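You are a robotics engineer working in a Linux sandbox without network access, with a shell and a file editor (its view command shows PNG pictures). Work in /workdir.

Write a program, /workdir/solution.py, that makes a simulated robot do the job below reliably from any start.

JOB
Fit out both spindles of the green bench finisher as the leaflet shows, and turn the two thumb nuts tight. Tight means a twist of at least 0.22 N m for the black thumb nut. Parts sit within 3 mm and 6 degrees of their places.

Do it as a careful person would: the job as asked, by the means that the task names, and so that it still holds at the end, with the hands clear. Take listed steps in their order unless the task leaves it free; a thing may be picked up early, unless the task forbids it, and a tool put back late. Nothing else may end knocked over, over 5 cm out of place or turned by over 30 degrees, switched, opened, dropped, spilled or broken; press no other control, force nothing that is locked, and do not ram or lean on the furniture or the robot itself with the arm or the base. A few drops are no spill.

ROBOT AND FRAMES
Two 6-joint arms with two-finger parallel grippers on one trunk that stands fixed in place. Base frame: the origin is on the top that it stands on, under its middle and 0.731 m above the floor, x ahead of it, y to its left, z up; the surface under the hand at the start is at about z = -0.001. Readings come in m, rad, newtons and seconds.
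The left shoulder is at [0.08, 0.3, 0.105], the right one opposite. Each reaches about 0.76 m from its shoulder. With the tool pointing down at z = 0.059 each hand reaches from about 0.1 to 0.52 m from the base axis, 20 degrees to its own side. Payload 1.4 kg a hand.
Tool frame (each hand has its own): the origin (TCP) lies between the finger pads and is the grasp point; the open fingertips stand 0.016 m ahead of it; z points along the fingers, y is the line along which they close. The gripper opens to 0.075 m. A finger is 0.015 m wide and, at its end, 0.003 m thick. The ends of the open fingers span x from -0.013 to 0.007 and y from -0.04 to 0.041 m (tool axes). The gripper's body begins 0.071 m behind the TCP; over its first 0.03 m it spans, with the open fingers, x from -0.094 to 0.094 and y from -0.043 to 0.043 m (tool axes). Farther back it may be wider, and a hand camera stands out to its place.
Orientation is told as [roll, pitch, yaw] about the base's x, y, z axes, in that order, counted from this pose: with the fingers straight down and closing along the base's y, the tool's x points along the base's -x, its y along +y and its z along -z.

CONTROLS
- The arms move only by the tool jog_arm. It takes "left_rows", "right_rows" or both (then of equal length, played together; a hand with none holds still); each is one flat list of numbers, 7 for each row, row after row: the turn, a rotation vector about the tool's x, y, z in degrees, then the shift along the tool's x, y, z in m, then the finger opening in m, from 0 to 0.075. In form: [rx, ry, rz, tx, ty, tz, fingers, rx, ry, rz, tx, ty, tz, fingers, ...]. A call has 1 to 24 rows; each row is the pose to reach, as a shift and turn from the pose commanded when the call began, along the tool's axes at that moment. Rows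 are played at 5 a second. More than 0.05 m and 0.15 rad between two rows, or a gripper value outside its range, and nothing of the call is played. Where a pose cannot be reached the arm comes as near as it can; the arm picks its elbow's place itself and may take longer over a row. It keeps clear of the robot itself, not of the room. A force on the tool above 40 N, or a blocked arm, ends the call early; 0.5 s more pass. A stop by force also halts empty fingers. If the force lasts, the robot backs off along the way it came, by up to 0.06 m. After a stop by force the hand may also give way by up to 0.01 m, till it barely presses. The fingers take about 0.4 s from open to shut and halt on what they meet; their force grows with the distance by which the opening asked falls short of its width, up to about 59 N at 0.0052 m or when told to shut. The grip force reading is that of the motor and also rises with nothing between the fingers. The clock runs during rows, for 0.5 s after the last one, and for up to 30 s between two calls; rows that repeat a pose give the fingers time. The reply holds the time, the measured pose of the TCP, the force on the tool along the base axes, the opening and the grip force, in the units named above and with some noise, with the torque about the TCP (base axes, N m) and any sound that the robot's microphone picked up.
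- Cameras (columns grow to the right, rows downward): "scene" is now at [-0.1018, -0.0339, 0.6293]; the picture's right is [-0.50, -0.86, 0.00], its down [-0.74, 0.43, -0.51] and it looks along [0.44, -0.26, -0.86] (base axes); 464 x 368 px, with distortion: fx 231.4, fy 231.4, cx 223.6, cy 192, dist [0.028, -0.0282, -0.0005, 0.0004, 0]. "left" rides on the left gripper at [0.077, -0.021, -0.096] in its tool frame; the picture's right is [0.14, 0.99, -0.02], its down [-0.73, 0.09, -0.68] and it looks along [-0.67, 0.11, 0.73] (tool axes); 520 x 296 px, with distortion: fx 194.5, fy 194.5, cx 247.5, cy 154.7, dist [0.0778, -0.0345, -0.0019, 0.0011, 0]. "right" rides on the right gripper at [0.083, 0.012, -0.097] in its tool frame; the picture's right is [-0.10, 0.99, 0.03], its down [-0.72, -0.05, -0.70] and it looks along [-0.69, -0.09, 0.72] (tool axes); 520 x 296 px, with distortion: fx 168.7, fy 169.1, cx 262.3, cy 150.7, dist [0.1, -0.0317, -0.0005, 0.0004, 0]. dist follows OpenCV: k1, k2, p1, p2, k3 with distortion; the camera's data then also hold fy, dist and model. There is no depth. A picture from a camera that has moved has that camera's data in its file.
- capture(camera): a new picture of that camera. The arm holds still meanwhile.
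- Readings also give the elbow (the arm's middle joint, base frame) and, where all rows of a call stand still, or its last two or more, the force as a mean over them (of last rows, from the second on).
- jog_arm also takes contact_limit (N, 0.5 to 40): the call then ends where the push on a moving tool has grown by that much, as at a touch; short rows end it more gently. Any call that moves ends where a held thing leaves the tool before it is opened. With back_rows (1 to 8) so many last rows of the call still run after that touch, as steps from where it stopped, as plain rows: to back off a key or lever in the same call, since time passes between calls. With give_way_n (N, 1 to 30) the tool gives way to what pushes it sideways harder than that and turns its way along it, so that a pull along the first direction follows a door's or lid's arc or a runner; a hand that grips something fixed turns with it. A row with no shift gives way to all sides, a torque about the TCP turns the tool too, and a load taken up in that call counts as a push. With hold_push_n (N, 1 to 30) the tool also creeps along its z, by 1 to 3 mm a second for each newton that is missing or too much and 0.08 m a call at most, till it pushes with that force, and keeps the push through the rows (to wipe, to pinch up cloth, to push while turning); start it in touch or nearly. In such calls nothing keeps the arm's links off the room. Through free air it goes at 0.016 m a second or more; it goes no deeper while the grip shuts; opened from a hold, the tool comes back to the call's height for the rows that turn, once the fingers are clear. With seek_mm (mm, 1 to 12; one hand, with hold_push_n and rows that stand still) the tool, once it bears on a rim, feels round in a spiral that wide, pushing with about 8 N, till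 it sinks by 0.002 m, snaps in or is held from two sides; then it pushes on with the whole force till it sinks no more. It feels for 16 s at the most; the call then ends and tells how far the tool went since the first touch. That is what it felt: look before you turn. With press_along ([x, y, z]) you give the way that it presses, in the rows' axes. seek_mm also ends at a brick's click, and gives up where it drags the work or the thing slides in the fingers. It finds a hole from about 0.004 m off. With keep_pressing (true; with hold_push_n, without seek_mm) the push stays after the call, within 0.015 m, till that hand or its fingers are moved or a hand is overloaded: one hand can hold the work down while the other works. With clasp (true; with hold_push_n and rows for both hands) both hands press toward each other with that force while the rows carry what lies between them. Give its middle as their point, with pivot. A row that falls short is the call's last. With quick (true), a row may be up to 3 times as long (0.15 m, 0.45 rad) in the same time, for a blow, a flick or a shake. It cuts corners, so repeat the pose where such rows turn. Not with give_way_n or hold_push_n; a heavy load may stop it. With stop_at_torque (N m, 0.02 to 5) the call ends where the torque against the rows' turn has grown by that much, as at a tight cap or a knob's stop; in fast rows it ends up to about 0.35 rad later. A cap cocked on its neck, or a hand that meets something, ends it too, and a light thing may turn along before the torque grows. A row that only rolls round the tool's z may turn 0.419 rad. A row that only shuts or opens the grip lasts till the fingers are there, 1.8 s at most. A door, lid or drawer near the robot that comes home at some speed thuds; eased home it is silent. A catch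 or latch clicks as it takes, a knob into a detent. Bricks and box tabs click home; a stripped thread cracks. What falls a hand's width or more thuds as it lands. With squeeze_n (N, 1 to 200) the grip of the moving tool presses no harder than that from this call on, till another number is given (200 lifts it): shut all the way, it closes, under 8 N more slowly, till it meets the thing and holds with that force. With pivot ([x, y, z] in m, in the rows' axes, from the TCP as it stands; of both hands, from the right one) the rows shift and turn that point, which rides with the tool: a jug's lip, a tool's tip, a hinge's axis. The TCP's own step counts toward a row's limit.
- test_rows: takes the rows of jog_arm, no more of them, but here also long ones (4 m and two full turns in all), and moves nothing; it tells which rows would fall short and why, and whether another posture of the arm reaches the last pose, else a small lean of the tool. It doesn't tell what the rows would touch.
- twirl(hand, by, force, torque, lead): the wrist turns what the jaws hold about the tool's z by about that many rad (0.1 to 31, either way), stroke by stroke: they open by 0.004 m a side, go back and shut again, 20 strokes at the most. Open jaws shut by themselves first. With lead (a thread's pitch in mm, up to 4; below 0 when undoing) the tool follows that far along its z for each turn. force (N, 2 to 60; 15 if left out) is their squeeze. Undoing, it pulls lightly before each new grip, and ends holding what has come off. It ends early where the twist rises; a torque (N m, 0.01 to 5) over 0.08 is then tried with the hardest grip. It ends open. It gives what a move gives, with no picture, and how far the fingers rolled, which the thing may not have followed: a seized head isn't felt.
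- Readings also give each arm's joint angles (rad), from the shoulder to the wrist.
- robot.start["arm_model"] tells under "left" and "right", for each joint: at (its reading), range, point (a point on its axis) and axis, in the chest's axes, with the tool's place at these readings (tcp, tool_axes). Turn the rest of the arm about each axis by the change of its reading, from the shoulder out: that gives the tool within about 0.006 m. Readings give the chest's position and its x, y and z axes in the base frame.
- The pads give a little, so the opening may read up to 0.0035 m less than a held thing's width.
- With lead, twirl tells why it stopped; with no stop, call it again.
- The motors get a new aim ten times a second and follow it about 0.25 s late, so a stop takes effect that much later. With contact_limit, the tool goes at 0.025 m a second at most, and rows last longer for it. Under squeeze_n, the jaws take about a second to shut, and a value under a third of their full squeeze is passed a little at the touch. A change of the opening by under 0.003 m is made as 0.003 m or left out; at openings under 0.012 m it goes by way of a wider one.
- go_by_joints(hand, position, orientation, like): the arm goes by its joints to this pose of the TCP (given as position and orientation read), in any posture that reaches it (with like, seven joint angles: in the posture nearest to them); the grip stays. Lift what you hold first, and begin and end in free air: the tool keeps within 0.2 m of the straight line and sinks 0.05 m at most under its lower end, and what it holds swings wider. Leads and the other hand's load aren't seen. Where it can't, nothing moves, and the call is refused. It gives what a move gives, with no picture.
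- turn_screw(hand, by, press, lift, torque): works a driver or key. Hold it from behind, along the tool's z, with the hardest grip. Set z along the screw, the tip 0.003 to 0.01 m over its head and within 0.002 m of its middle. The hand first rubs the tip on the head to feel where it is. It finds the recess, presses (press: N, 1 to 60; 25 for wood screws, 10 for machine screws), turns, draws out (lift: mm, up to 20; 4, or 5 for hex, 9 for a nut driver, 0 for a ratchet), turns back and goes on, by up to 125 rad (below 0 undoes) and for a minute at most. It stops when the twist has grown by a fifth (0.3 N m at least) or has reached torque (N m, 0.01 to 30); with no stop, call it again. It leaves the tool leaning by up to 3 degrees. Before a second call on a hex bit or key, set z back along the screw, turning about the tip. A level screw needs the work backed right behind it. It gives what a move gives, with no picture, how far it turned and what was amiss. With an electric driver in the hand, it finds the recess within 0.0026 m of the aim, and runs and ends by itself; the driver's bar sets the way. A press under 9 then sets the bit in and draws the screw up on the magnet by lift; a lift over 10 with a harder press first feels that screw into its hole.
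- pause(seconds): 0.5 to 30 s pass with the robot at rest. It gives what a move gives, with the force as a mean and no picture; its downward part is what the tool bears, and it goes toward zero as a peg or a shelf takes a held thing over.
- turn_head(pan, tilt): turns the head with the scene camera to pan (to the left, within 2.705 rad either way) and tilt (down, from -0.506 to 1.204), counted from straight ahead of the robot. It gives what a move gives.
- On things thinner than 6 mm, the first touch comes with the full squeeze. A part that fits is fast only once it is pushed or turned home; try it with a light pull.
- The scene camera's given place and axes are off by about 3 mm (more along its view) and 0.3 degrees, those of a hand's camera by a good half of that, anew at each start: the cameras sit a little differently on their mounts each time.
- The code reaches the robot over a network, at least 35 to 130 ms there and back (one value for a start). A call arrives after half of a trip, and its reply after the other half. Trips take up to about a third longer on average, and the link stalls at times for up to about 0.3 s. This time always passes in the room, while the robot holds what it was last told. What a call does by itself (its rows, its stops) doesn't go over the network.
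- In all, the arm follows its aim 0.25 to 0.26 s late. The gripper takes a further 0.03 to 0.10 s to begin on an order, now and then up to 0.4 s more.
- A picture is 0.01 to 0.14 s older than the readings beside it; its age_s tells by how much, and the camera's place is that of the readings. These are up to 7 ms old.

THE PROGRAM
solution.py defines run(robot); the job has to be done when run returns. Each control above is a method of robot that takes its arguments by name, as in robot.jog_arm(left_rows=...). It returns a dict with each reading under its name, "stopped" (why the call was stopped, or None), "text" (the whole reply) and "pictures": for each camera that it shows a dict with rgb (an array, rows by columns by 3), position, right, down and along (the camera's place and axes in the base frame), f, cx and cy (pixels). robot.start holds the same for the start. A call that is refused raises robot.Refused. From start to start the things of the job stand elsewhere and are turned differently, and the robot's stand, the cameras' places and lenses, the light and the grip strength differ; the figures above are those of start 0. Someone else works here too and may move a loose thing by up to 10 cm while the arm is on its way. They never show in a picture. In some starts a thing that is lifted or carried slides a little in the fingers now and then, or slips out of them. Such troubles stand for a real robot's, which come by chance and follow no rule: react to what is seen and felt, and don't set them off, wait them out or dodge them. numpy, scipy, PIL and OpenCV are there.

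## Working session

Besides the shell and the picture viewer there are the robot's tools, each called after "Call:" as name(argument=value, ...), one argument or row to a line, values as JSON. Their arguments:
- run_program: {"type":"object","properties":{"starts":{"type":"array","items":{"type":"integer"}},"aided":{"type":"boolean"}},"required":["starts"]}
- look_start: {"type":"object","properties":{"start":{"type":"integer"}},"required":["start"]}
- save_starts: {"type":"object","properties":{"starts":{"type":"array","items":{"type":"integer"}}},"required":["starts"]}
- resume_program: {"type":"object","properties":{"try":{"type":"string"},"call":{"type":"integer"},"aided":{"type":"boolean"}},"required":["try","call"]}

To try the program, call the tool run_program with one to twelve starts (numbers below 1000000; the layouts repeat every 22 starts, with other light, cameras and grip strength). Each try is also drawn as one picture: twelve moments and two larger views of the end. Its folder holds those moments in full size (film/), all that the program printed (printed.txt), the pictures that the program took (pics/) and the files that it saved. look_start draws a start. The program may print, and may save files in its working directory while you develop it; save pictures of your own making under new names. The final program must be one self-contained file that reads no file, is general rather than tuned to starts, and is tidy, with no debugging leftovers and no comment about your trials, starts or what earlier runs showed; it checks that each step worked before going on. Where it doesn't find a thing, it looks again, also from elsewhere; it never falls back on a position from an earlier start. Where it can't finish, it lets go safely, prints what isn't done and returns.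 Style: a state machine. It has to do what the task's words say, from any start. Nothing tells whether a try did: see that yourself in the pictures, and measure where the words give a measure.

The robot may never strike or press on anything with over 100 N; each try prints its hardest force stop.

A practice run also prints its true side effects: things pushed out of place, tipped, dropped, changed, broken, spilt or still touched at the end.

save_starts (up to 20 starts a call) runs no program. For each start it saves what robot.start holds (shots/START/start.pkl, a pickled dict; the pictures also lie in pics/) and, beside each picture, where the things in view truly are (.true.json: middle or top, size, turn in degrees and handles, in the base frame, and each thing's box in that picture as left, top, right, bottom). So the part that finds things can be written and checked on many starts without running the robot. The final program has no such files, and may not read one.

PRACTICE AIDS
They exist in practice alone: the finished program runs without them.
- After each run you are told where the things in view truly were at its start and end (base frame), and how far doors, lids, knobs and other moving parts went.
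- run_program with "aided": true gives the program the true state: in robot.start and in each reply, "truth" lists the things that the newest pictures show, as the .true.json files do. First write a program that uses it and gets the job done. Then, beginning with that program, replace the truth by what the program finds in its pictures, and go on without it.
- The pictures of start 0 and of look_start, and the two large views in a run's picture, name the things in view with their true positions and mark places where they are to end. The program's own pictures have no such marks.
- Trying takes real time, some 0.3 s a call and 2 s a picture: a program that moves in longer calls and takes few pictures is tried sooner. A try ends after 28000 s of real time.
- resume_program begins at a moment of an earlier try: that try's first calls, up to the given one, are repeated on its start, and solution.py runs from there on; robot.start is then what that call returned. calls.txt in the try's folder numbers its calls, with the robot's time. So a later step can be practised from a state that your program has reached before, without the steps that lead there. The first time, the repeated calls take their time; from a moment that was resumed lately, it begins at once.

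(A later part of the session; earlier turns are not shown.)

```bash
cd /workdir; python3 -c "
import numpy,scipy,cv2,PIL;print(numpy.__version__,scipy.__version__,cv2.__version__,PIL.__version__)
import pkgutil;print([m.name for m in pkgutil.iter_modules() if 'site-packages' in str(m.module_finder)])"; cat > dev/b.py <<'E'
import pickle, json, numpy as np, cv2
from collections import Counter,defaultdict
sz=defaultdict(list)
for i in range(40):
    s=pickle.load(open(f'shots/{i}/start.pkl','rb'))
    t=json.load(open(f'shots/{i}/pics/000_scene.true.json'))
    print(i,s['right_position'],s['right_orientation'],s['left_position'],s['left_orientation'],s['head pan, tilt'],[(p['rgb'].shape[:2],p['f']) for p in s['pictures'].values()], s['pictures']['scene']['position'], s['chest position'],len(t['things']),t['things'][0]['foot_top_z'][0])
    for x in t['things']: sz[x['name']].append((i,x['centre'],x['size'],x['tilt']))
for n,v in sz.items():
    c=np.array([a[1] for a in v]);s=np.array([a[2] for a in v])
    print(n,len(v),c.min(0),c.max(0),s.min(0),s.max(0),Counter(a[3] for a in v))
im=cv2.imread('shots/11/pics/000_scene.png')
cv2.imwrite('v/a.png',cv2.resize(im[10:190,130:310],None,fx=6,fy=6,interpolation=cv2.INTER_CUBIC))
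E
python3 dev/b.py
```

```text
2.3.5 1.16.1 4.12.0 12.3.0
['OpenGL', 'PIL', 'absl', 'etils', 'fsspec', 'glfw', 'importlib_resources', 'mujoco', 'numpy', 'scipy', 'typing_extensions', 'zipp']
0 [0.3855, -0.2159, 0.1282] [0.04, 0.026, 0.018] [0.3997, 0.2921, 0.1283] [-0.017, 0.0, 0.003] [-0.527, 1.037] [((368, 464), 231.4), ((296, 520), 168.7), ((296, 520), 194.5)] [-0.1018 -0.0339  0.6293] [-0.0001, 0.0, 0.1049] 16 -0.001
1 [0.399, -0.2887, 0.1218] [0.035, 0.01, -0.007] [0.3994, 0.2925, 0.1148] [-0.018, -0.002, 0.005] [-0.421, 0.969] [((368, 464), 195.5), ((296, 520), 154.5), ((296, 520), 148.8)] [-0.0946 -0.0292  0.634 ] [-0.0001, -0.0, 0.1051] 16 -0.009
2 [0.3994, -0.2924, 0.1216] [0.021, 0.007, -0.005] [0.3994, 0.2919, 0.1144] [-0.021, -0.004, 0.01] [-0.489, 0.965] [((368, 464), 236.1), ((296, 520), 174.6), ((296, 520), 158.1)] [-0.0966 -0.0337  0.6343] [0.0, -0.0001, 0.1049] 16 0.0
3 [0.1637, -0.5418, 0.1277] [-0.012, -0.012, -0.019] [0.3991, 0.2923, 0.1067] [-0.018, 0.0, 0.005] [-0.648, 0.997] [((368, 464), 212.5), ((296, 520), 134.5), ((296, 520), 196.4)] [-0.1043 -0.0423  0.632 ] [0.0, 0.0, 0.105] 16 -0.007
4 [0.3695, -0.3108, 0.1286] [-0.035, -0.792, 1.295] [0.3992, 0.2928, 0.1142] [-0.016, 0.002, 0.003] [-0.487, 0.935] [((368, 464), 234.3), ((296, 520), 188.4), ((296, 520), 137.8)] [-0.0951 -0.0344  0.6364] [0.0002, -0.0, 0.105] 16 -0.003
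5 [0.4009, -0.2946, 0.1221] [0.016, 0.005, -0.016] [0.3982, 0.2917, 0.1158] [-0.023, 0.0, 0.007] [-0.583, 0.937] [((368, 464), 197.0), ((296, 520), 133.3), ((296, 520), 129.2)] [-0.0987 -0.0403  0.6362] [0.0, -0.0, 0.1051] 16 -0.001
6 [0.3644, -0.2822, 0.1838] [0.026, -0.061, -0.086] [0.3991, 0.2924, 0.1337] [-0.017, 0.0, 0.009] [-0.621, 0.986] [((368, 464), 186.1), ((296, 520), 170.7), ((296, 520), 161.4)] [-0.1027 -0.0411  0.6327] [0.0001, 0.0, 0.105] 16 -0.004
7 [0.3994, -0.2943, 0.1226] [0.012, 0.007, -0.007] [0.3981, 0.2926, 0.116] [-0.021, 0.003, 0.007] [-0.408, 0.934] [((368, 464), 214.3), ((296, 520), 175.7), ((296, 520), 159.7)] [-0.0924 -0.0292  0.6366] [0.0001, -0.0002, 0.105] 16 -0.007
8 [0.3995, -0.2917, 0.1219] [0.021, 0.009, -0.011] [0.3989, 0.2912, 0.1059] [-0.023, -0.001, 0.008] [-0.309, 0.991] [((368, 464), 227.8), ((296, 520), 144.3), ((296, 520), 140.3)] [-0.0931 -0.0215  0.6324] [-0.0001, 0.0, 0.105] 16 -0.001
9 [0.1635, -0.5377, 0.1214] [0.003, -0.012, -0.016] [0.3997, 0.2918, 0.1167] [-0.021, -0.004, 0.003] [-0.538, 0.909] [((368, 464), 200.9), ((296, 520), 172.4), ((296, 520), 138.9)] [-0.0955 -0.0384  0.6384] [-0.0, 0.0, 0.105] 16 -0.002
10 [0.1592, -0.5417, 0.1223] [-0.024, 0.012, -0.016] [0.3996, 0.2932, 0.1168] [-0.016, -0.003, 0.01] [-0.377, 0.965] [((368, 464), 231.2), ((296, 520), 128.0), ((296, 520), 171.8)] [-0.0932 -0.0265  0.6342] [0.0001, -0.0002, 0.1052] 16 -0.006
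11 [0.1906, -0.6287, 0.1148] [-0.005, -0.01, -0.025] [0.3994, 0.2916, 0.1153] [-0.021, -0.001, 0.005] [-0.456, 1.021] [((368, 464), 224.7), ((296, 520), 177.7), ((296, 520), 157.2)] [-0.0986 -0.03    0.6304] [0.0001, -0.0, 0.1049] 16 -0.009
12 [0.3987, -0.2983, 0.1269] [0.004, -0.009, -0.014] [0.3988, 0.2928, 0.1207] [-0.018, 0.0, 0.009] [-0.202, 0.965] [((368, 464), 233.8), ((296, 520), 145.6), ((296, 520), 170.0)] [-0.0897 -0.0144  0.6342] [0.0, 0.0001, 0.105] 16 -0.007
13 [0.1667, -0.5422, 0.1269] [-0.022, -0.039, -0.011] [0.3987, 0.292, 0.1167] [-0.019, 0.002, 0.007] [-0.522, 1.035] [((368, 464), 238.4), ((296, 520), 168.6), ((296, 520), 157.1)] [-0.1016 -0.0336  0.6293] [0.0, 0.0001, 0.1051] 16 -0.008
14 [0.1879, -0.6221, 0.1288] [-0.002, -0.018, -0.017] [0.4, 0.292, 0.1151] [-0.019, -0.005, 0.009] [-0.435, 0.96] [((368, 464), 180.7), ((296, 520), 175.4), ((296, 520), 160.7)] [-0.0946 -0.0303  0.6346] [-0.0, -0.0001, 0.105] 16 -0.006
15 [0.3987, -0.2923, 0.1228] [0.018, 0.01, -0.009] [0.3987, 0.292, 0.1161] [-0.023, 0.002, 0.012] [-0.218, 1.035] [((368, 464), 231.0), ((296, 520), 131.8), ((296, 520), 154.6)] [-0.0942 -0.0146  0.6293] [0.0001, 0.0001, 0.1051] 16 -0.004
16 [0.3993, -0.2917, 0.1221] [0.021, 0.012, -0.009] [0.3997, 0.2925, 0.1152] [-0.017, -0.003, 0.009] [-0.307, 0.972] [((368, 464), 192.2), ((296, 520), 182.1), ((296, 520), 134.9)] [-0.092  -0.0215  0.6337] [-0.0001, -0.0001, 0.1051] 16 -0.001
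17 [0.1887, -0.6339, 0.1186] [-0.021, 0.0, -0.026] [0.3981, 0.2922, 0.117] [-0.023, 0.003, 0.009] [-0.641, 0.918] [((368, 464), 243.0), ((296, 520), 137.5), ((296, 520), 122.9)] [-0.1002 -0.0445  0.6377] [-0.0001, -0.0002, 0.1048] 16 -0.007
18 [0.1587, -0.542, 0.122] [-0.006, 0.017, -0.014] [0.3995, 0.2927, 0.1169] [-0.016, -0.002, 0.01] [-0.574, 1.031] [((368, 464), 233.4), ((296, 520), 152.3), ((296, 520), 124.4)] [-0.1031 -0.0367  0.6296] [-0.0001, -0.0002, 0.105] 16 -0.008
19 [0.2996, -0.2418, 0.1252] [0.019, 0.007, 0.011] [0.3982, 0.2922, 0.1193] [-0.018, 0.002, 0.009] [-0.536, 1.086] [((368, 464), 218.6), ((296, 520), 135.3), ((296, 520), 149.3)] [-0.1049 -0.0327  0.6261] [0.0001, 0.0001, 0.1051] 16 -0.007
20 [0.1939, -0.6265, 0.1252] [-0.018, -0.035, -0.021] [0.3988, 0.2927, 0.1206] [-0.016, -0.002, 0.005] [-0.461, 0.929] [((368, 464), 216.0), ((296, 520), 138.6), ((296, 520), 138.0)] [-0.0938 -0.0329  0.6369] [0.0001, 0.0, 0.1049] 16 -0.007
21 [0.1634, -0.5447, 0.1414] [-0.005, -0.009, -0.016] [0.4002, 0.2926, 0.1157] [-0.017, -0.002, 0.007] [-0.572, 0.93] [((368, 464), 223.4), ((296, 520), 187.7), ((296, 520), 168.0)] [-0.0979 -0.04    0.6369] [0.0, 0.0001, 0.1049] 16 -0.002
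22 [0.375, -0.2397, 0.1972] [0.025, -0.127, -0.003] [0.3992, 0.2921, 0.1245] [-0.015, 0.0, 0.004] [-0.51, 0.983] [((368, 464), 236.9), ((296, 520), 132.9), ((296, 520), 144.0)] [-0.0982 -0.0345  0.6329] [0.0001, -0.0, 0.1049] 16 -0.001
23 [0.3993, -0.2889, 0.1222] [0.035, 0.011, -0.007] [0.3993, 0.2924, 0.1147] [-0.017, -0.002, 0.005] [-0.244, 1.059] [((368, 464), 220.9), ((296, 520), 176.6), ((296, 520), 146.5)] [-0.0961 -0.0159  0.6277] [-0.0001, 0.0, 0.1049] 16 -0.009
24 [0.3996, -0.2923, 0.1213] [0.021, 0.007, -0.005] [0.3997, 0.2918, 0.1147] [-0.021, -0.002, 0.01] [-0.293, 0.951] [((368, 464), 193.0), ((296, 520), 165.3), ((296, 520), 116.2)] [-0.0905 -0.021   0.6353] [-0.0, -0.0, 0.1051] 16 0.0
25 [0.1618, -0.5365, 0.1292] [-0.002, -0.012, -0.019] [0.3996, 0.2924, 0.1065] [-0.018, 0.0, 0.005] [-0.595, 0.922] [((368, 464), 215.9), ((296, 520), 176.4), ((296, 520), 145.5)] [-0.0984 -0.0416  0.6374] [0.0, 0.0001, 0.1051] 16 -0.007
26 [0.1875, -0.6248, 0.1177] [0.002, 0.023, -0.009] [0.3995, 0.2922, 0.1143] [-0.017, 0.0, 0.004] [-0.494, 0.953] [((368, 464), 221.4), ((296, 520), 176.2), ((296, 520), 162.8)] [-0.0962 -0.0344  0.6351] [0.0001, -0.0001, 0.1049] 16 -0.003
27 [0.4004, -0.2926, 0.1228] [0.017, 0.004, -0.01] [0.3984, 0.292, 0.116] [-0.023, 0.0, 0.007] [-0.559, 0.988] [((368, 464), 218.9), ((296, 520), 162.1), ((296, 520), 130.0)] [-0.1003 -0.0373  0.6326] [0.0, -0.0001, 0.105] 16 -0.001
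28 [0.3642, -0.2822, 0.1834] [0.028, -0.061, -0.086] [0.3991, 0.2926, 0.1339] [-0.017, 0.0, 0.009] [-0.367, 1.014] [((368, 464), 171.8), ((296, 520), 186.4), ((296, 520), 164.7)] [-0.0958 -0.0247  0.6308] [-0.0, 0.0001, 0.1049] 16 -0.004
29 [0.3994, -0.2945, 0.1223] [0.01, 0.007, -0.007] [0.3985, 0.2927, 0.116] [-0.02, 0.003, 0.007] [-0.562, 1.07] [((368, 464), 226.1), ((296, 520), 131.9), ((296, 520), 148.0)] [-0.1048 -0.0347  0.6271] [-0.0001, 0.0001, 0.105] 16 -0.007
30 [0.3996, -0.2921, 0.1218] [0.021, 0.009, -0.01] [0.3988, 0.2912, 0.1057] [-0.025, 0.0, 0.009] [-0.049, 0.981] [((368, 464), 187.2), ((296, 520), 137.3), ((296, 520), 125.6)] [-0.0893 -0.0035  0.6332] [-0.0002, 0.0001, 0.105] 16 -0.001
31 [0.1651, -0.5394, 0.1209] [-0.002, -0.024, -0.017] [0.3994, 0.2916, 0.1168] [-0.021, -0.002, 0.005] [-0.445, 0.859] [((368, 464), 196.4), ((296, 520), 133.4), ((296, 520), 160.2)] [-0.0899 -0.0335  0.6422] [-0.0, 0.0001, 0.105] 16 -0.002
32 [0.1685, -0.5379, 0.1205] [-0.005, -0.03, -0.007] [0.3993, 0.2934, 0.1166] [-0.016, -0.003, 0.012] [-0.318, 1.052] [((368, 464), 195.5), ((296, 520), 163.1), ((296, 520), 172.6)] [-0.0969 -0.0207  0.6282] [-0.0, 0.0001, 0.105] 16 -0.006
33 [0.3849, -0.2151, 0.1302] [0.023, 0.021, 0.014] [0.3996, 0.2915, 0.13] [-0.021, -0.002, 0.005] [-0.513, 1.03] [((368, 464), 222.5), ((296, 520), 118.1), ((296, 520), 132.5)] [-0.1009 -0.0333  0.6298] [-0.0001, 0.0, 0.105] 16 -0.009
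34 [0.4004, -0.2979, 0.1173] [-0.005, 0.021, -0.009] [0.3985, 0.2928, 0.1105] [-0.017, 0.0, 0.009] [-0.229, 1.084] [((368, 464), 229.9), ((296, 520), 173.5), ((296, 520), 130.1)] [-0.0975 -0.0146  0.6262] [-0.0, 0.0001, 0.105] 16 -0.007
35 [0.1599, -0.5459, 0.122] [-0.019, 0.014, -0.012] [0.3988, 0.2918, 0.1172] [-0.021, 0.002, 0.007] [-0.478, 1.014] [((368, 464), 182.7), ((296, 520), 152.7), ((296, 520), 154.0)] [-0.0989 -0.0317  0.6308] [-0.0, 0.0, 0.1051] 16 -0.008
36 [0.1879, -0.6221, 0.1288] [-0.002, -0.017, -0.018] [0.4001, 0.2922, 0.1155] [-0.019, -0.005, 0.009] [-0.475, 1.004] [((368, 464), 218.8), ((296, 520), 111.9), ((296, 520), 165.2)] [-0.0983 -0.0318  0.6315] [0.0002, -0.0, 0.1052] 16 -0.006
37 [0.3987, -0.292, 0.1227] [0.017, 0.011, -0.008] [0.3989, 0.2921, 0.116] [-0.025, 0.002, 0.012] [-0.162, 1.004] [((368, 464), 211.7), ((296, 520), 166.0), ((296, 520), 114.6)] [-0.0915 -0.0111  0.6315] [0.0002, -0.0003, 0.105] 16 -0.004
38 [0.3989, -0.2916, 0.1221] [0.021, 0.012, -0.008] [0.3993, 0.2923, 0.115] [-0.017, -0.004, 0.009] [-0.602, 1.126] [((368, 464), 242.4), ((296, 520), 137.8), ((296, 520), 181.2)] [-0.1095 -0.0347  0.6235] [-0.0001, 0.0002, 0.105] 16 -0.001
39 [0.1915, -0.6317, 0.1189] [-0.014, -0.016, -0.022] [0.3984, 0.2922, 0.117] [-0.023, 0.002, 0.009] [-0.469, 0.89] [((368, 464), 193.4), ((296, 520), 156.2), ((296, 520), 143.7)] [-0.0922 -0.0345  0.6398] [0.0, 0.0, 0.105] 16 -0.007
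steel flange 148 [ 0.069 -0.638 -0.005] [0.606 0.162 0.004] [0.035 0.035 0.009] [0.041 0.041 0.011] Counter({0: 148})
red sanding drum 40 [ 0.076 -0.462  0.006] [0.532 0.022 0.015] [0.048 0.048 0.03 ] [0.056 0.056 0.034] Counter({0: 40})
blue spacer 110 [ 0.041 -0.69  -0.002] [0.63  0.107 0.007] [0.023 0.023 0.014] [0.027 0.027 0.016] Counter({0: 110})
yellow sanding drum 40 [ 0.089 -0.471  0.004] [0.609 0.191 0.013] [0.039 0.039 0.026] [0.045 0.045 0.03 ] Counter({0: 40})
brass burnishing disc 40 [ 0.04  -0.532 -0.002] [0.523 0.165 0.007] [0.04  0.04  0.015] [0.046 0.046 0.017] Counter({0: 40})
black round brush 38 [ 0.146 -0.585  0.008] [ 0.491 -0.004  0.017] [0.074 0.074 0.033] [0.086 0.086 0.039] Counter({0: 38})
white felt mop 40 [ 0.123 -0.625  0.   ] [0.613 0.159 0.009] [0.05  0.05  0.018] [0.058 0.058 0.021] Counter({0: 40})
brown round brush 40 [ 0.087 -0.666  0.008] [ 0.436 -0.194  0.018] [0.074 0.074 0.033] [0.086 0.086 0.039] Counter({0: 40})
black thumb nut 79 [ 0.092 -0.632 -0.001] [0.634 0.174 0.008] [0.031 0.031 0.017] [0.036 0.036 0.019] Counter({0: 79})
pink buckle strap 28 [0.382 0.166 0.019] [0.499 0.376 0.032] [0.018 0.042 0.048] [0.02  0.049 0.056] Counter({0: 28})
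pink heel cup 21 [0.413 0.207 0.014] [0.48  0.371 0.026] [0.043 0.042 0.039] [0.049 0.048 0.044] Counter({0: 21})
pink flower strap 7 [0.39  0.114 0.021] [0.504 0.289 0.026] [0.02  0.059 0.04 ] [0.023 0.066 0.044] Counter({0: 7})
right black outsole 4 [0.283 0.231 0.01 ] [0.353 0.305 0.017] [0.166 0.067 0.035] [0.185 0.072 0.037] Counter({0: 4})
right cork midsole 2 [0.327 0.199 0.   ] [0.339 0.334 0.004] [0.177 0.071 0.012] [0.18  0.076 0.014] Counter({0: 2})
right cream footbed 3 [0.326 0.228 0.001] [0.344 0.265 0.004] [0.169 0.068 0.009] [0.174 0.07  0.009] Counter({0: 3})
```

View /workdir/v/a.png

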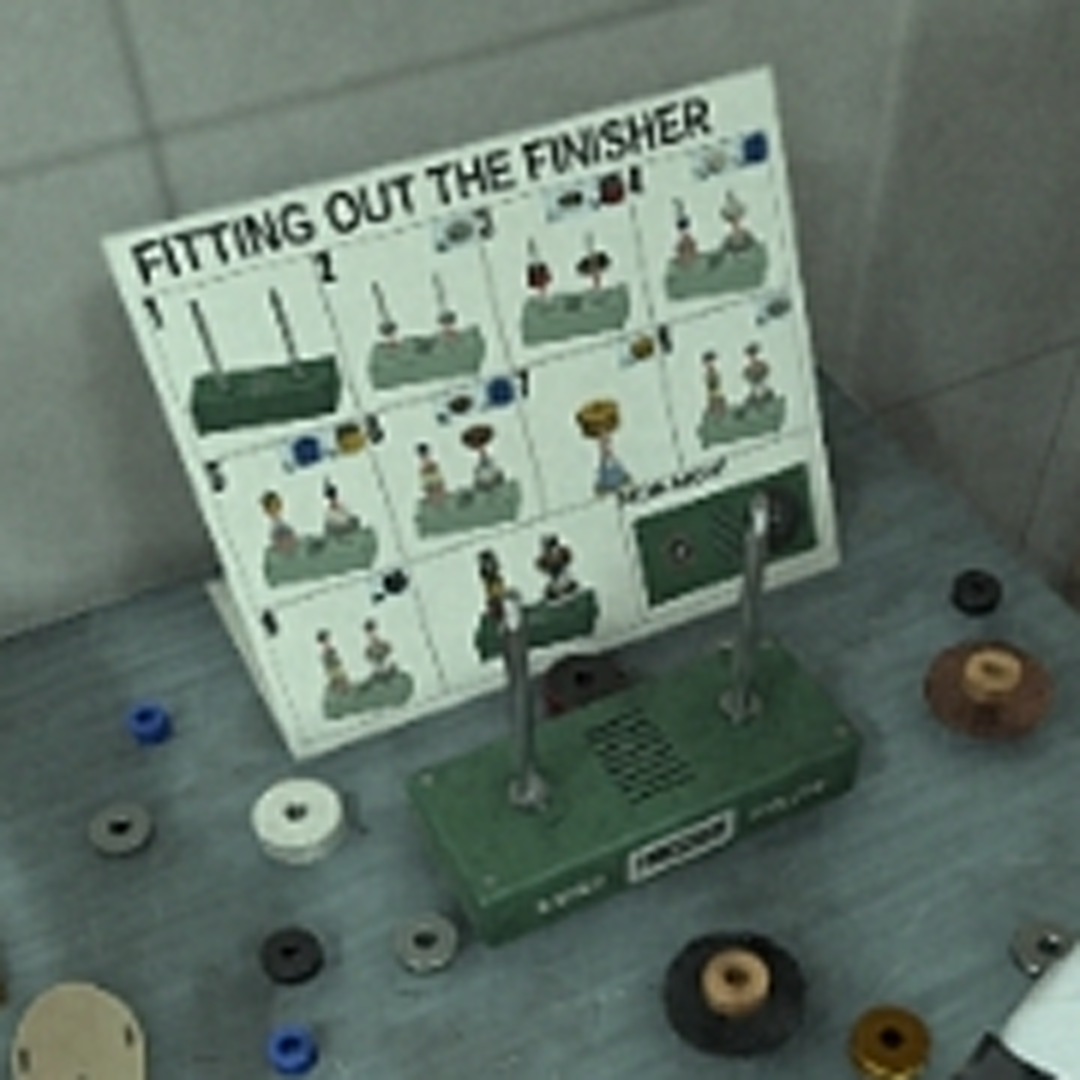

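```bash
cd /workdir; cat > dev/c.py <<'E'
import pickle, json, numpy as np, cv2
im=cv2.imread('runs/003_start11/pics/000_scene.png')
cv2.imwrite('v/a.png',cv2.resize(im,None,fx=3,fy=3,interpolation=cv2.INTER_CUBIC))
def proj(p,X):
    d=np.array(X)-p['position'];return np.array([d@p['right']/(d@p['along'])*p['f']+p['cx'],d@p['down']/(d@p['along'])*p['f']+p['cy']])
out=[]
for i in [3,4,9,10,11,13,14,17,18,20,21,25,26,31,32,35,36,39]:
    s=pickle.load(open(f'shots/{i}/start.pkl','rb'));p=s['pictures']['scene']
    u=proj(p,[0.58,-0.27,0.1]);k=4.*225/p['f']
    M=np.array([[k,0,310-k*u[0]],[0,k,290-k*u[1]]])
    o=cv2.warpAffine(p['rgb'][...,::-1],M,(620,600),flags=cv2.INTER_CUBIC);cv2.putText(o,str(i),(5,25),0,1,(0,255,255),2);out.append(o)
for k in range(3):
    cv2.imwrite(f'v/m{k}.png',np.vstack([np.hstack(out[k*6+r*3:k*6+r*3+3]) for r in range(2)]))
E
python3 dev/c.py; ls runs/003_start11 runs/003_start11/pics
```

```text
runs/003_start11:
pics

runs/003_start11/pics:
000_left.json
000_left.png
000_right.json
000_right.png
000_scene.json
000_scene.png
```

View /workdir/v/a.png

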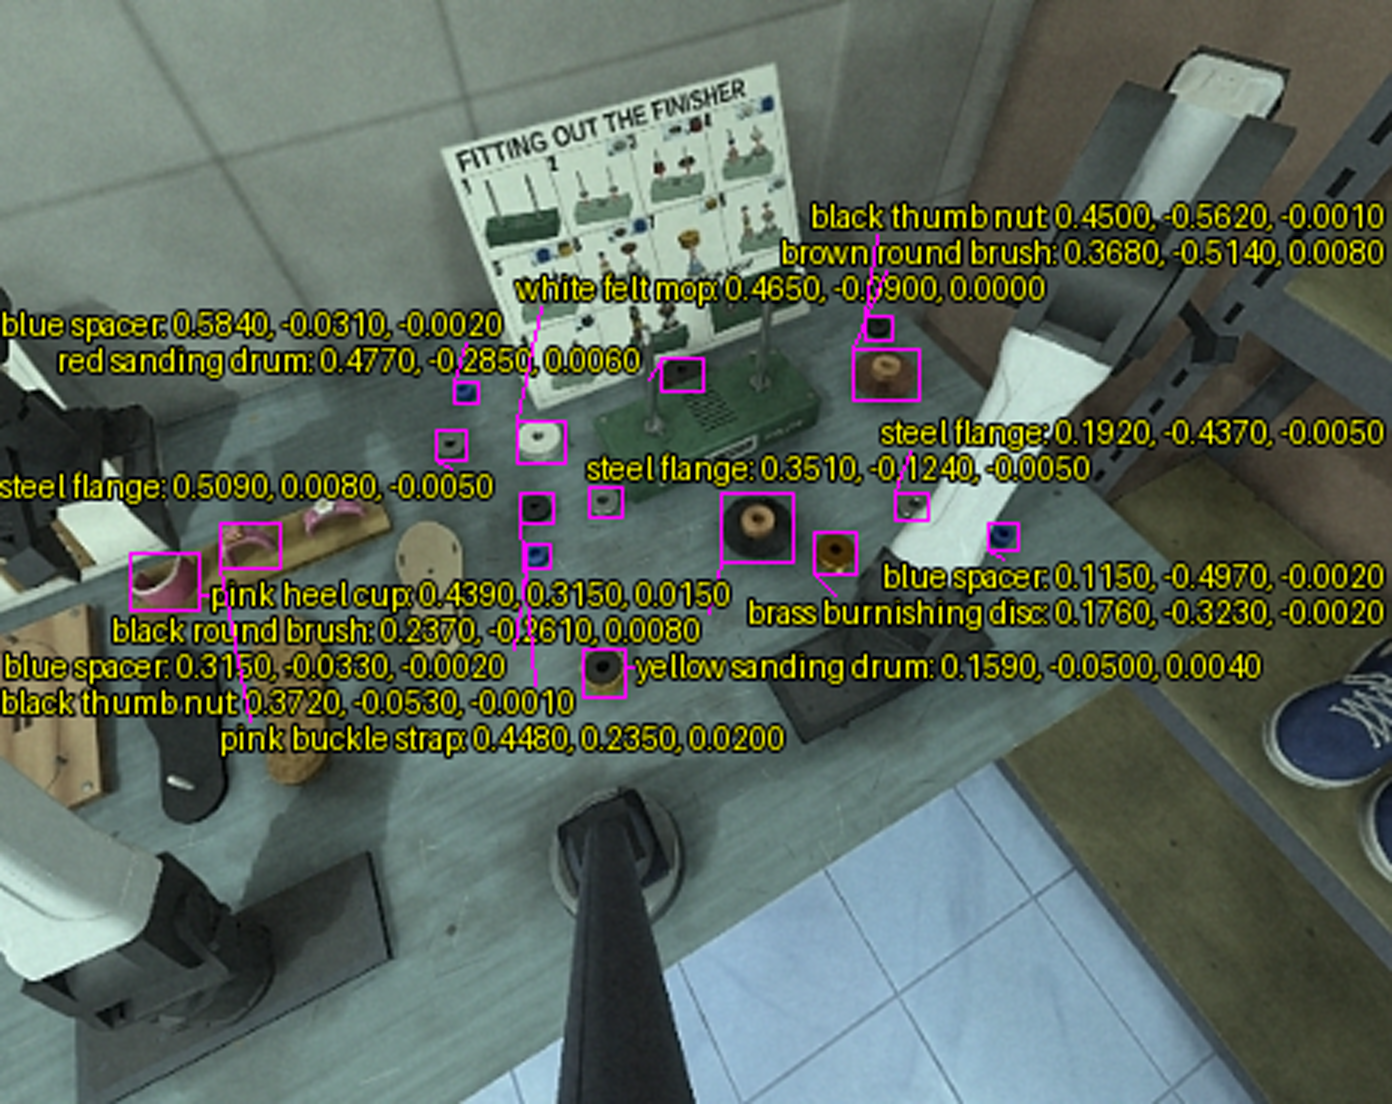

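View /workdir/v/m0.png

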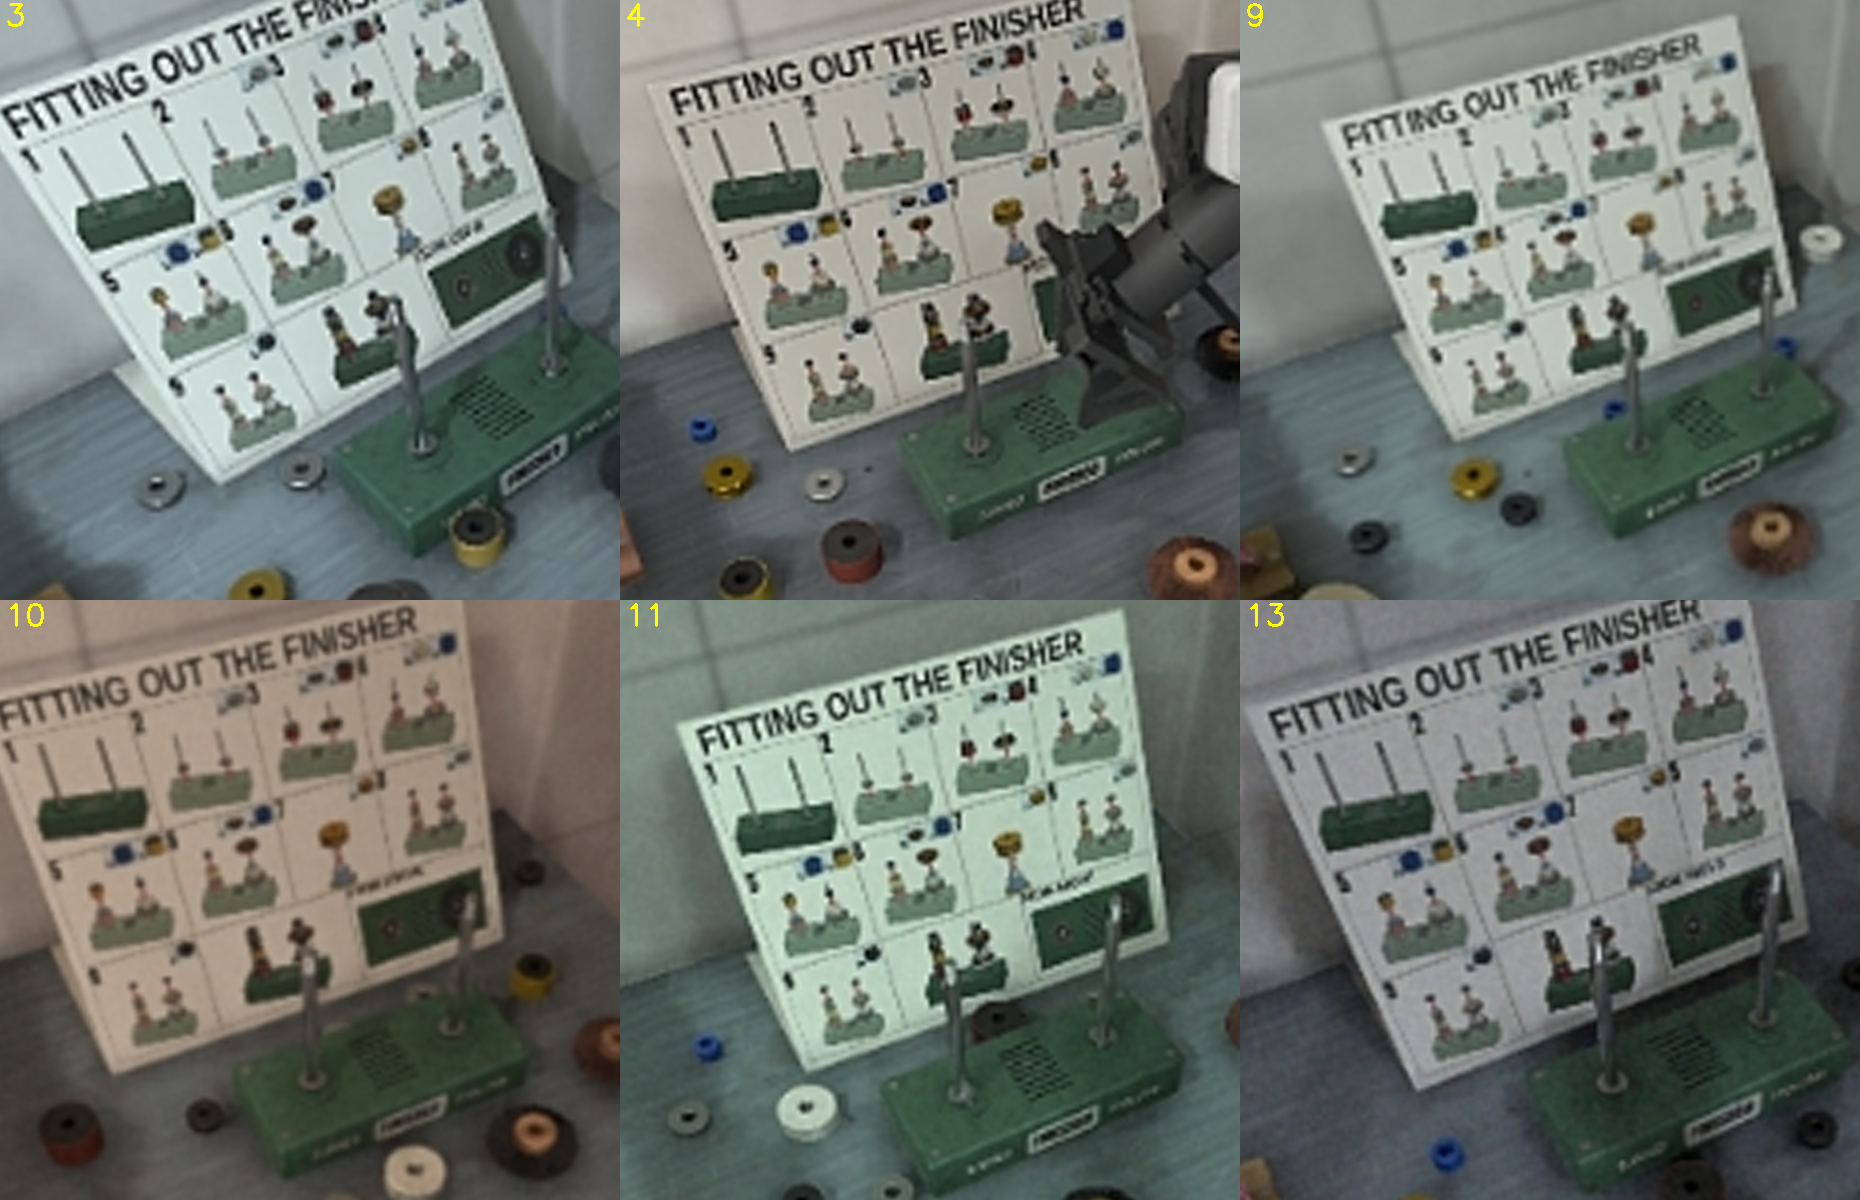

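View /workdir/v/m1.png

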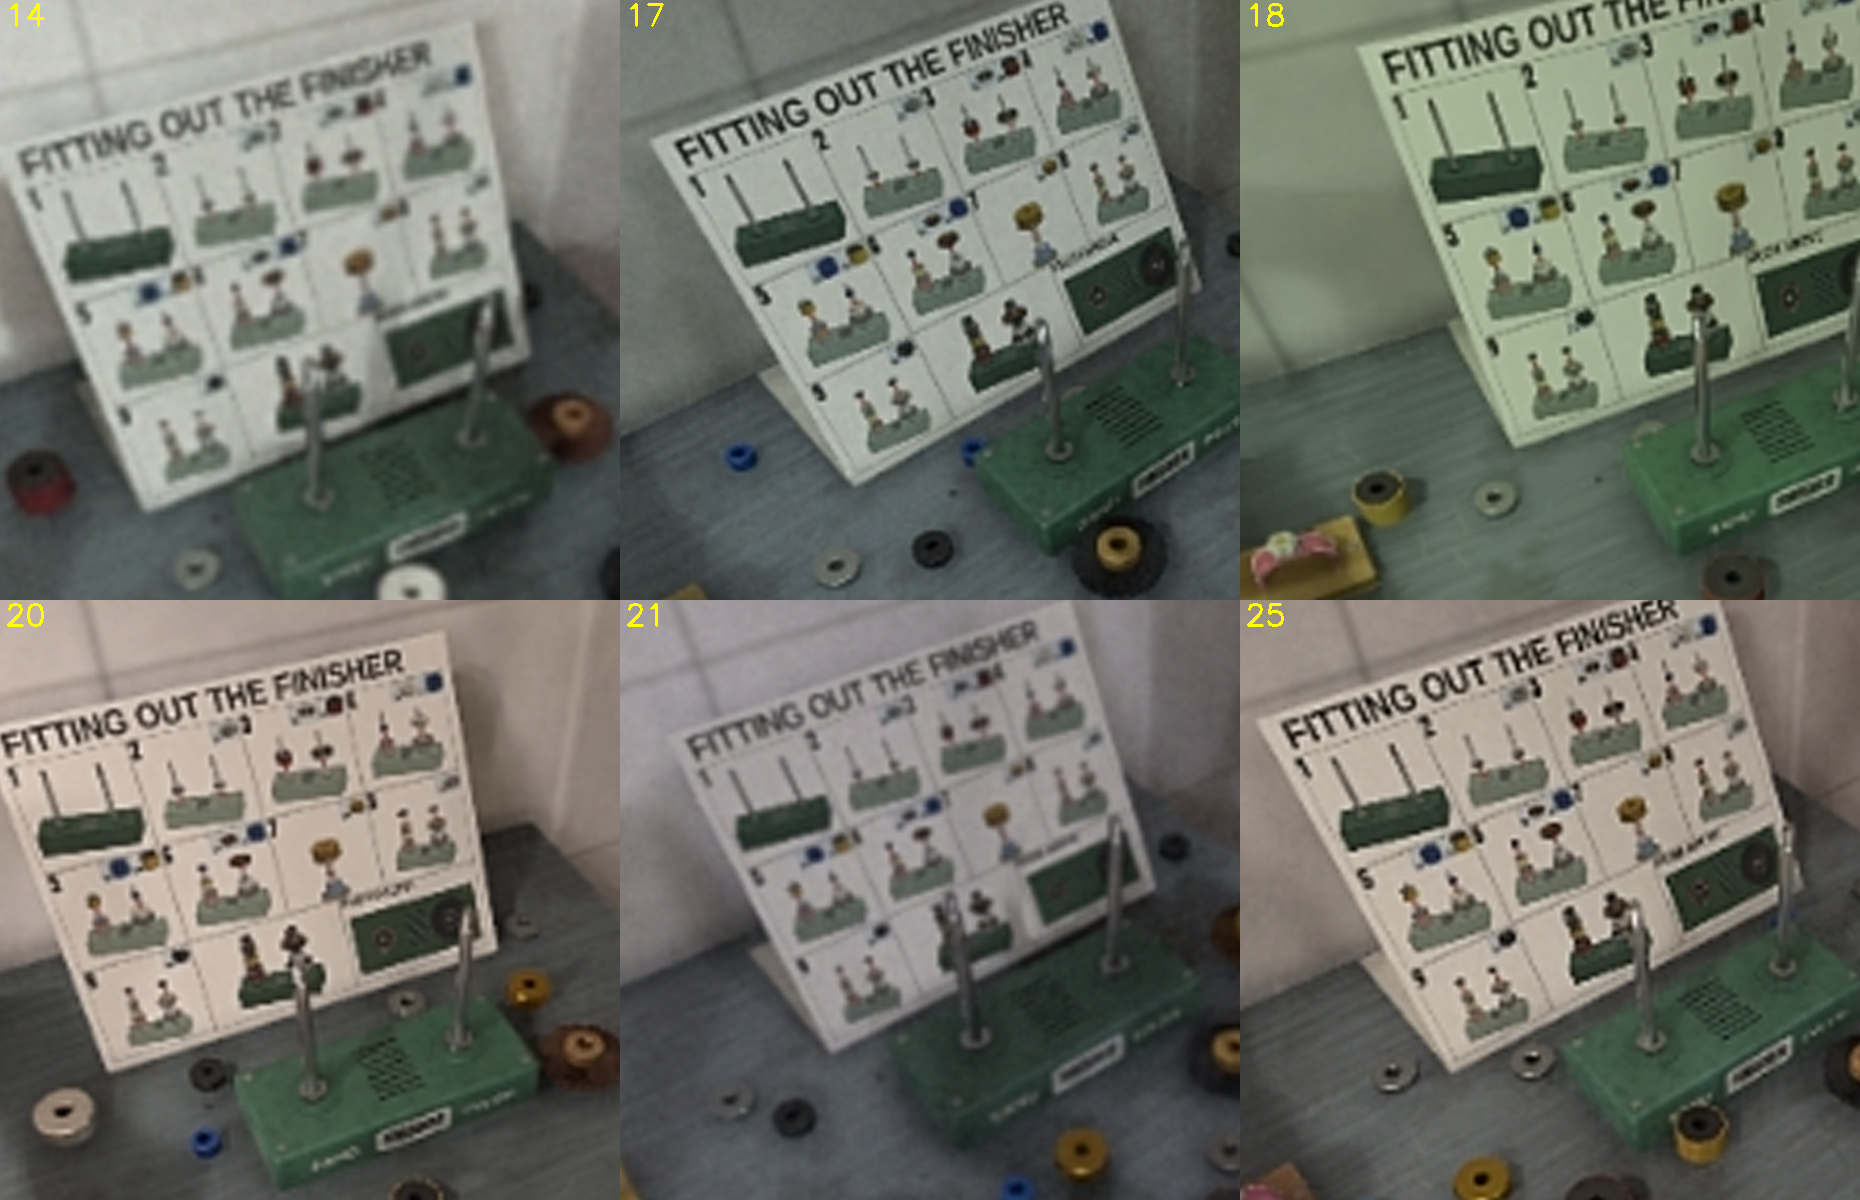

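```bash
cd /workdir; cat > dev/c.py <<'E'
import pickle, json, numpy as np, cv2
ims=[cv2.imread(f'shots/{i}/pics/000_right.png')[::-1,::-1] for i in [0,1,2,4,6,8,12,19,22,33,3,10]]
cv2.imwrite(f'v/m0.png',np.vstack([np.hstack(ims[r*3:r*3+3]) for r in range(4)]))
from scipy.spatial.transform import Rotation as Ro
for i in range(0,40,3):
    s=pickle.load(open(f'shots/{i}/start.pkl','rb'))
    for h in ['right']:
        p=s['pictures'][h];R=Ro.from_euler('xyz',s[h+'_orientation']).as_matrix()@np.diag([-1,1,-1])
        print(i,np.round(R.T@(p['position']-s[h+'_position']),3),np.round(R.T@p['along'],2),np.round(R.T@p['right'],2),p['f'],p['cx'],p['cy'],p['dist'])
for i in range(22):
    t=json.load(open(f'shots/{i}/pics/000_scene.true.json'))['things']
    t=[x for x in t if not x['name'].startswith(('pink','right'))]
    c=np.array([x['centre'] for x in t]);dr=np.hypot(c[:,0]-.06,c[:,1]+.3);dl=np.hypot(c[:,0]-.06,c[:,1]-.3)
    print(i,len(t),'min',round(dr.min(),3),[(t[k]['name'][:7],*t[k]['centre'][:2],float(round(dr[k],2)),float(round(dl[k],2))) for k in range(len(t)) if dr[k]>.55])
E
python3 dev/c.py
```

```text
0 [ 0.083  0.011 -0.097] [-0.69 -0.09  0.72] [-0.1   0.99  0.03] 168.7 262.3 150.7 [ 0.1    -0.0317 -0.0005  0.0004  0.    ]
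3 [ 0.086  0.021 -0.1  ] [-0.66 -0.14  0.74] [-0.26  0.96 -0.06] 134.5 256.5 149.9 [ 0.0514 -0.0079  0.0006 -0.0005  0.    ]
6 [ 0.074  0.018 -0.097] [-0.64 -0.12  0.76] [-0.23  0.97 -0.04] 170.7 260.7 150.7 [ 0.1    -0.0328 -0.0019  0.      0.    ]
9 [ 0.083  0.017 -0.097] [-0.63 -0.16  0.76] [-0.21  0.98  0.04] 172.4 246.7 151.5 [ 0.1    -0.0314 -0.0001  0.0009  0.    ]
12 [ 0.08   0.018 -0.099] [-0.61 -0.15  0.77] [-0.22  0.97  0.02] 145.6 244.4 151.0 [ 0.093  -0.019  -0.0005 -0.0014  0.    ]
15 [ 0.078  0.014 -0.099] [-0.59 -0.16  0.79] [-0.15  0.98  0.09] 131.8 257.5 153.8 [ 0.1    -0.0142  0.0006  0.0005  0.    ]
18 [ 0.075  0.019 -0.097] [-0.64 -0.1   0.76] [-0.14  0.99  0.01] 152.3 257.8 148.1 [ 0.1    -0.0255  0.0001 -0.0004  0.    ]
21 [ 0.082  0.015 -0.096] [-0.59 -0.13  0.8 ] [-0.23  0.97 -0.01] 187.7 269.0 140.8 [ 0.0658 -0.0276  0.0004  0.0007  0.    ]
24 [ 0.074  0.019 -0.097] [-0.66 -0.18  0.73] [-0.3   0.95 -0.03] 165.3 257.9 151.0 [ 0.0589 -0.0199 -0.0005  0.001   0.    ]
27 [ 0.084  0.02  -0.098] [-0.62 -0.17  0.76] [-0.17  0.98  0.08] 162.1 253.1 147.1 [ 0.066  -0.02    0.002   0.0005  0.    ]
30 [ 0.085  0.018 -0.099] [-0.69 -0.11  0.72] [-0.22  0.97 -0.07] 137.3 254.1 149.4 [ 0.1    -0.0039 -0.0003  0.0002  0.    ]
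33 [ 0.087  0.016 -0.101] [-0.7  -0.13  0.71] [-0.22  0.97 -0.04] 118.1 257.1 142.3 [ 0.1    -0.0132 -0.0016  0.0008  0.    ]
36 [ 0.079  0.017 -0.099] [-0.69 -0.21  0.7 ] [-0.28  0.96  0.01] 111.9 258.4 143.2 [ 0.1    -0.0135  0.0016 -0.0008  0.    ]
39 [ 0.076  0.02  -0.1  ] [-0.69 -0.16  0.71] [-0.27  0.96 -0.04] 156.2 256.9 149.5 [ 0.1    -0.0272  0.0006  0.0018  0.    ]
0 15 min 0.186 []
1 14 min 0.09 [('steel f', 0.543, 0.044, 0.59, 0.55)]
2 14 min 0.123 [('blue sp', 0.463, 0.099, 0.57, 0.45)]
3 15 min 0.127 []
4 11 min 0.138 [('blue sp', 0.593, -0.027, 0.6, 0.63)]
5 14 min 0.102 []
6 15 min 0.087 [('blue sp', 0.514, 0.081, 0.59, 0.5)]
7 15 min 0.15 []
8 13 min 0.105 [('steel f', 0.564, 0.15, 0.68, 0.53)]
9 15 min 0.167 [('white f', 0.613, -0.611, 0.63, 1.07), ('steel f', 0.562, -0.042, 0.56, 0.61)]
10 14 min 0.105 [('black t', 0.634, -0.549, 0.63, 1.02)]
11 14 min 0.118 [('blue sp', 0.584, -0.031, 0.59, 0.62)]
12 15 min 0.14 [('steel f', 0.557, 0.162, 0.68, 0.52), ('brass b', 0.431, 0.165, 0.59, 0.39), ('steel f', 0.587, 0.086, 0.65, 0.57)]
13 14 min 0.134 []
14 15 min 0.099 [('red san', 0.532, 0.022, 0.57, 0.55), ('black t', 0.582, -0.519, 0.57, 0.97)]
15 14 min 0.107 [('yellow ', 0.609, 0.191, 0.74, 0.56)]
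16 15 min 0.106 []
17 14 min 0.13 [('blue sp', 0.591, -0.053, 0.59, 0.64), ('black t', 0.562, -0.632, 0.6, 1.06)]
18 15 min 0.104 [('blue sp', 0.561, -0.69, 0.63, 1.11)]
19 14 min 0.122 [('blue sp', 0.525, 0.045, 0.58, 0.53), ('steel f', 0.606, 0.01, 0.63, 0.62)]
20 15 min 0.143 []
21 14 min 0.109 [('black t', 0.61, -0.578, 0.62, 1.04)]
```

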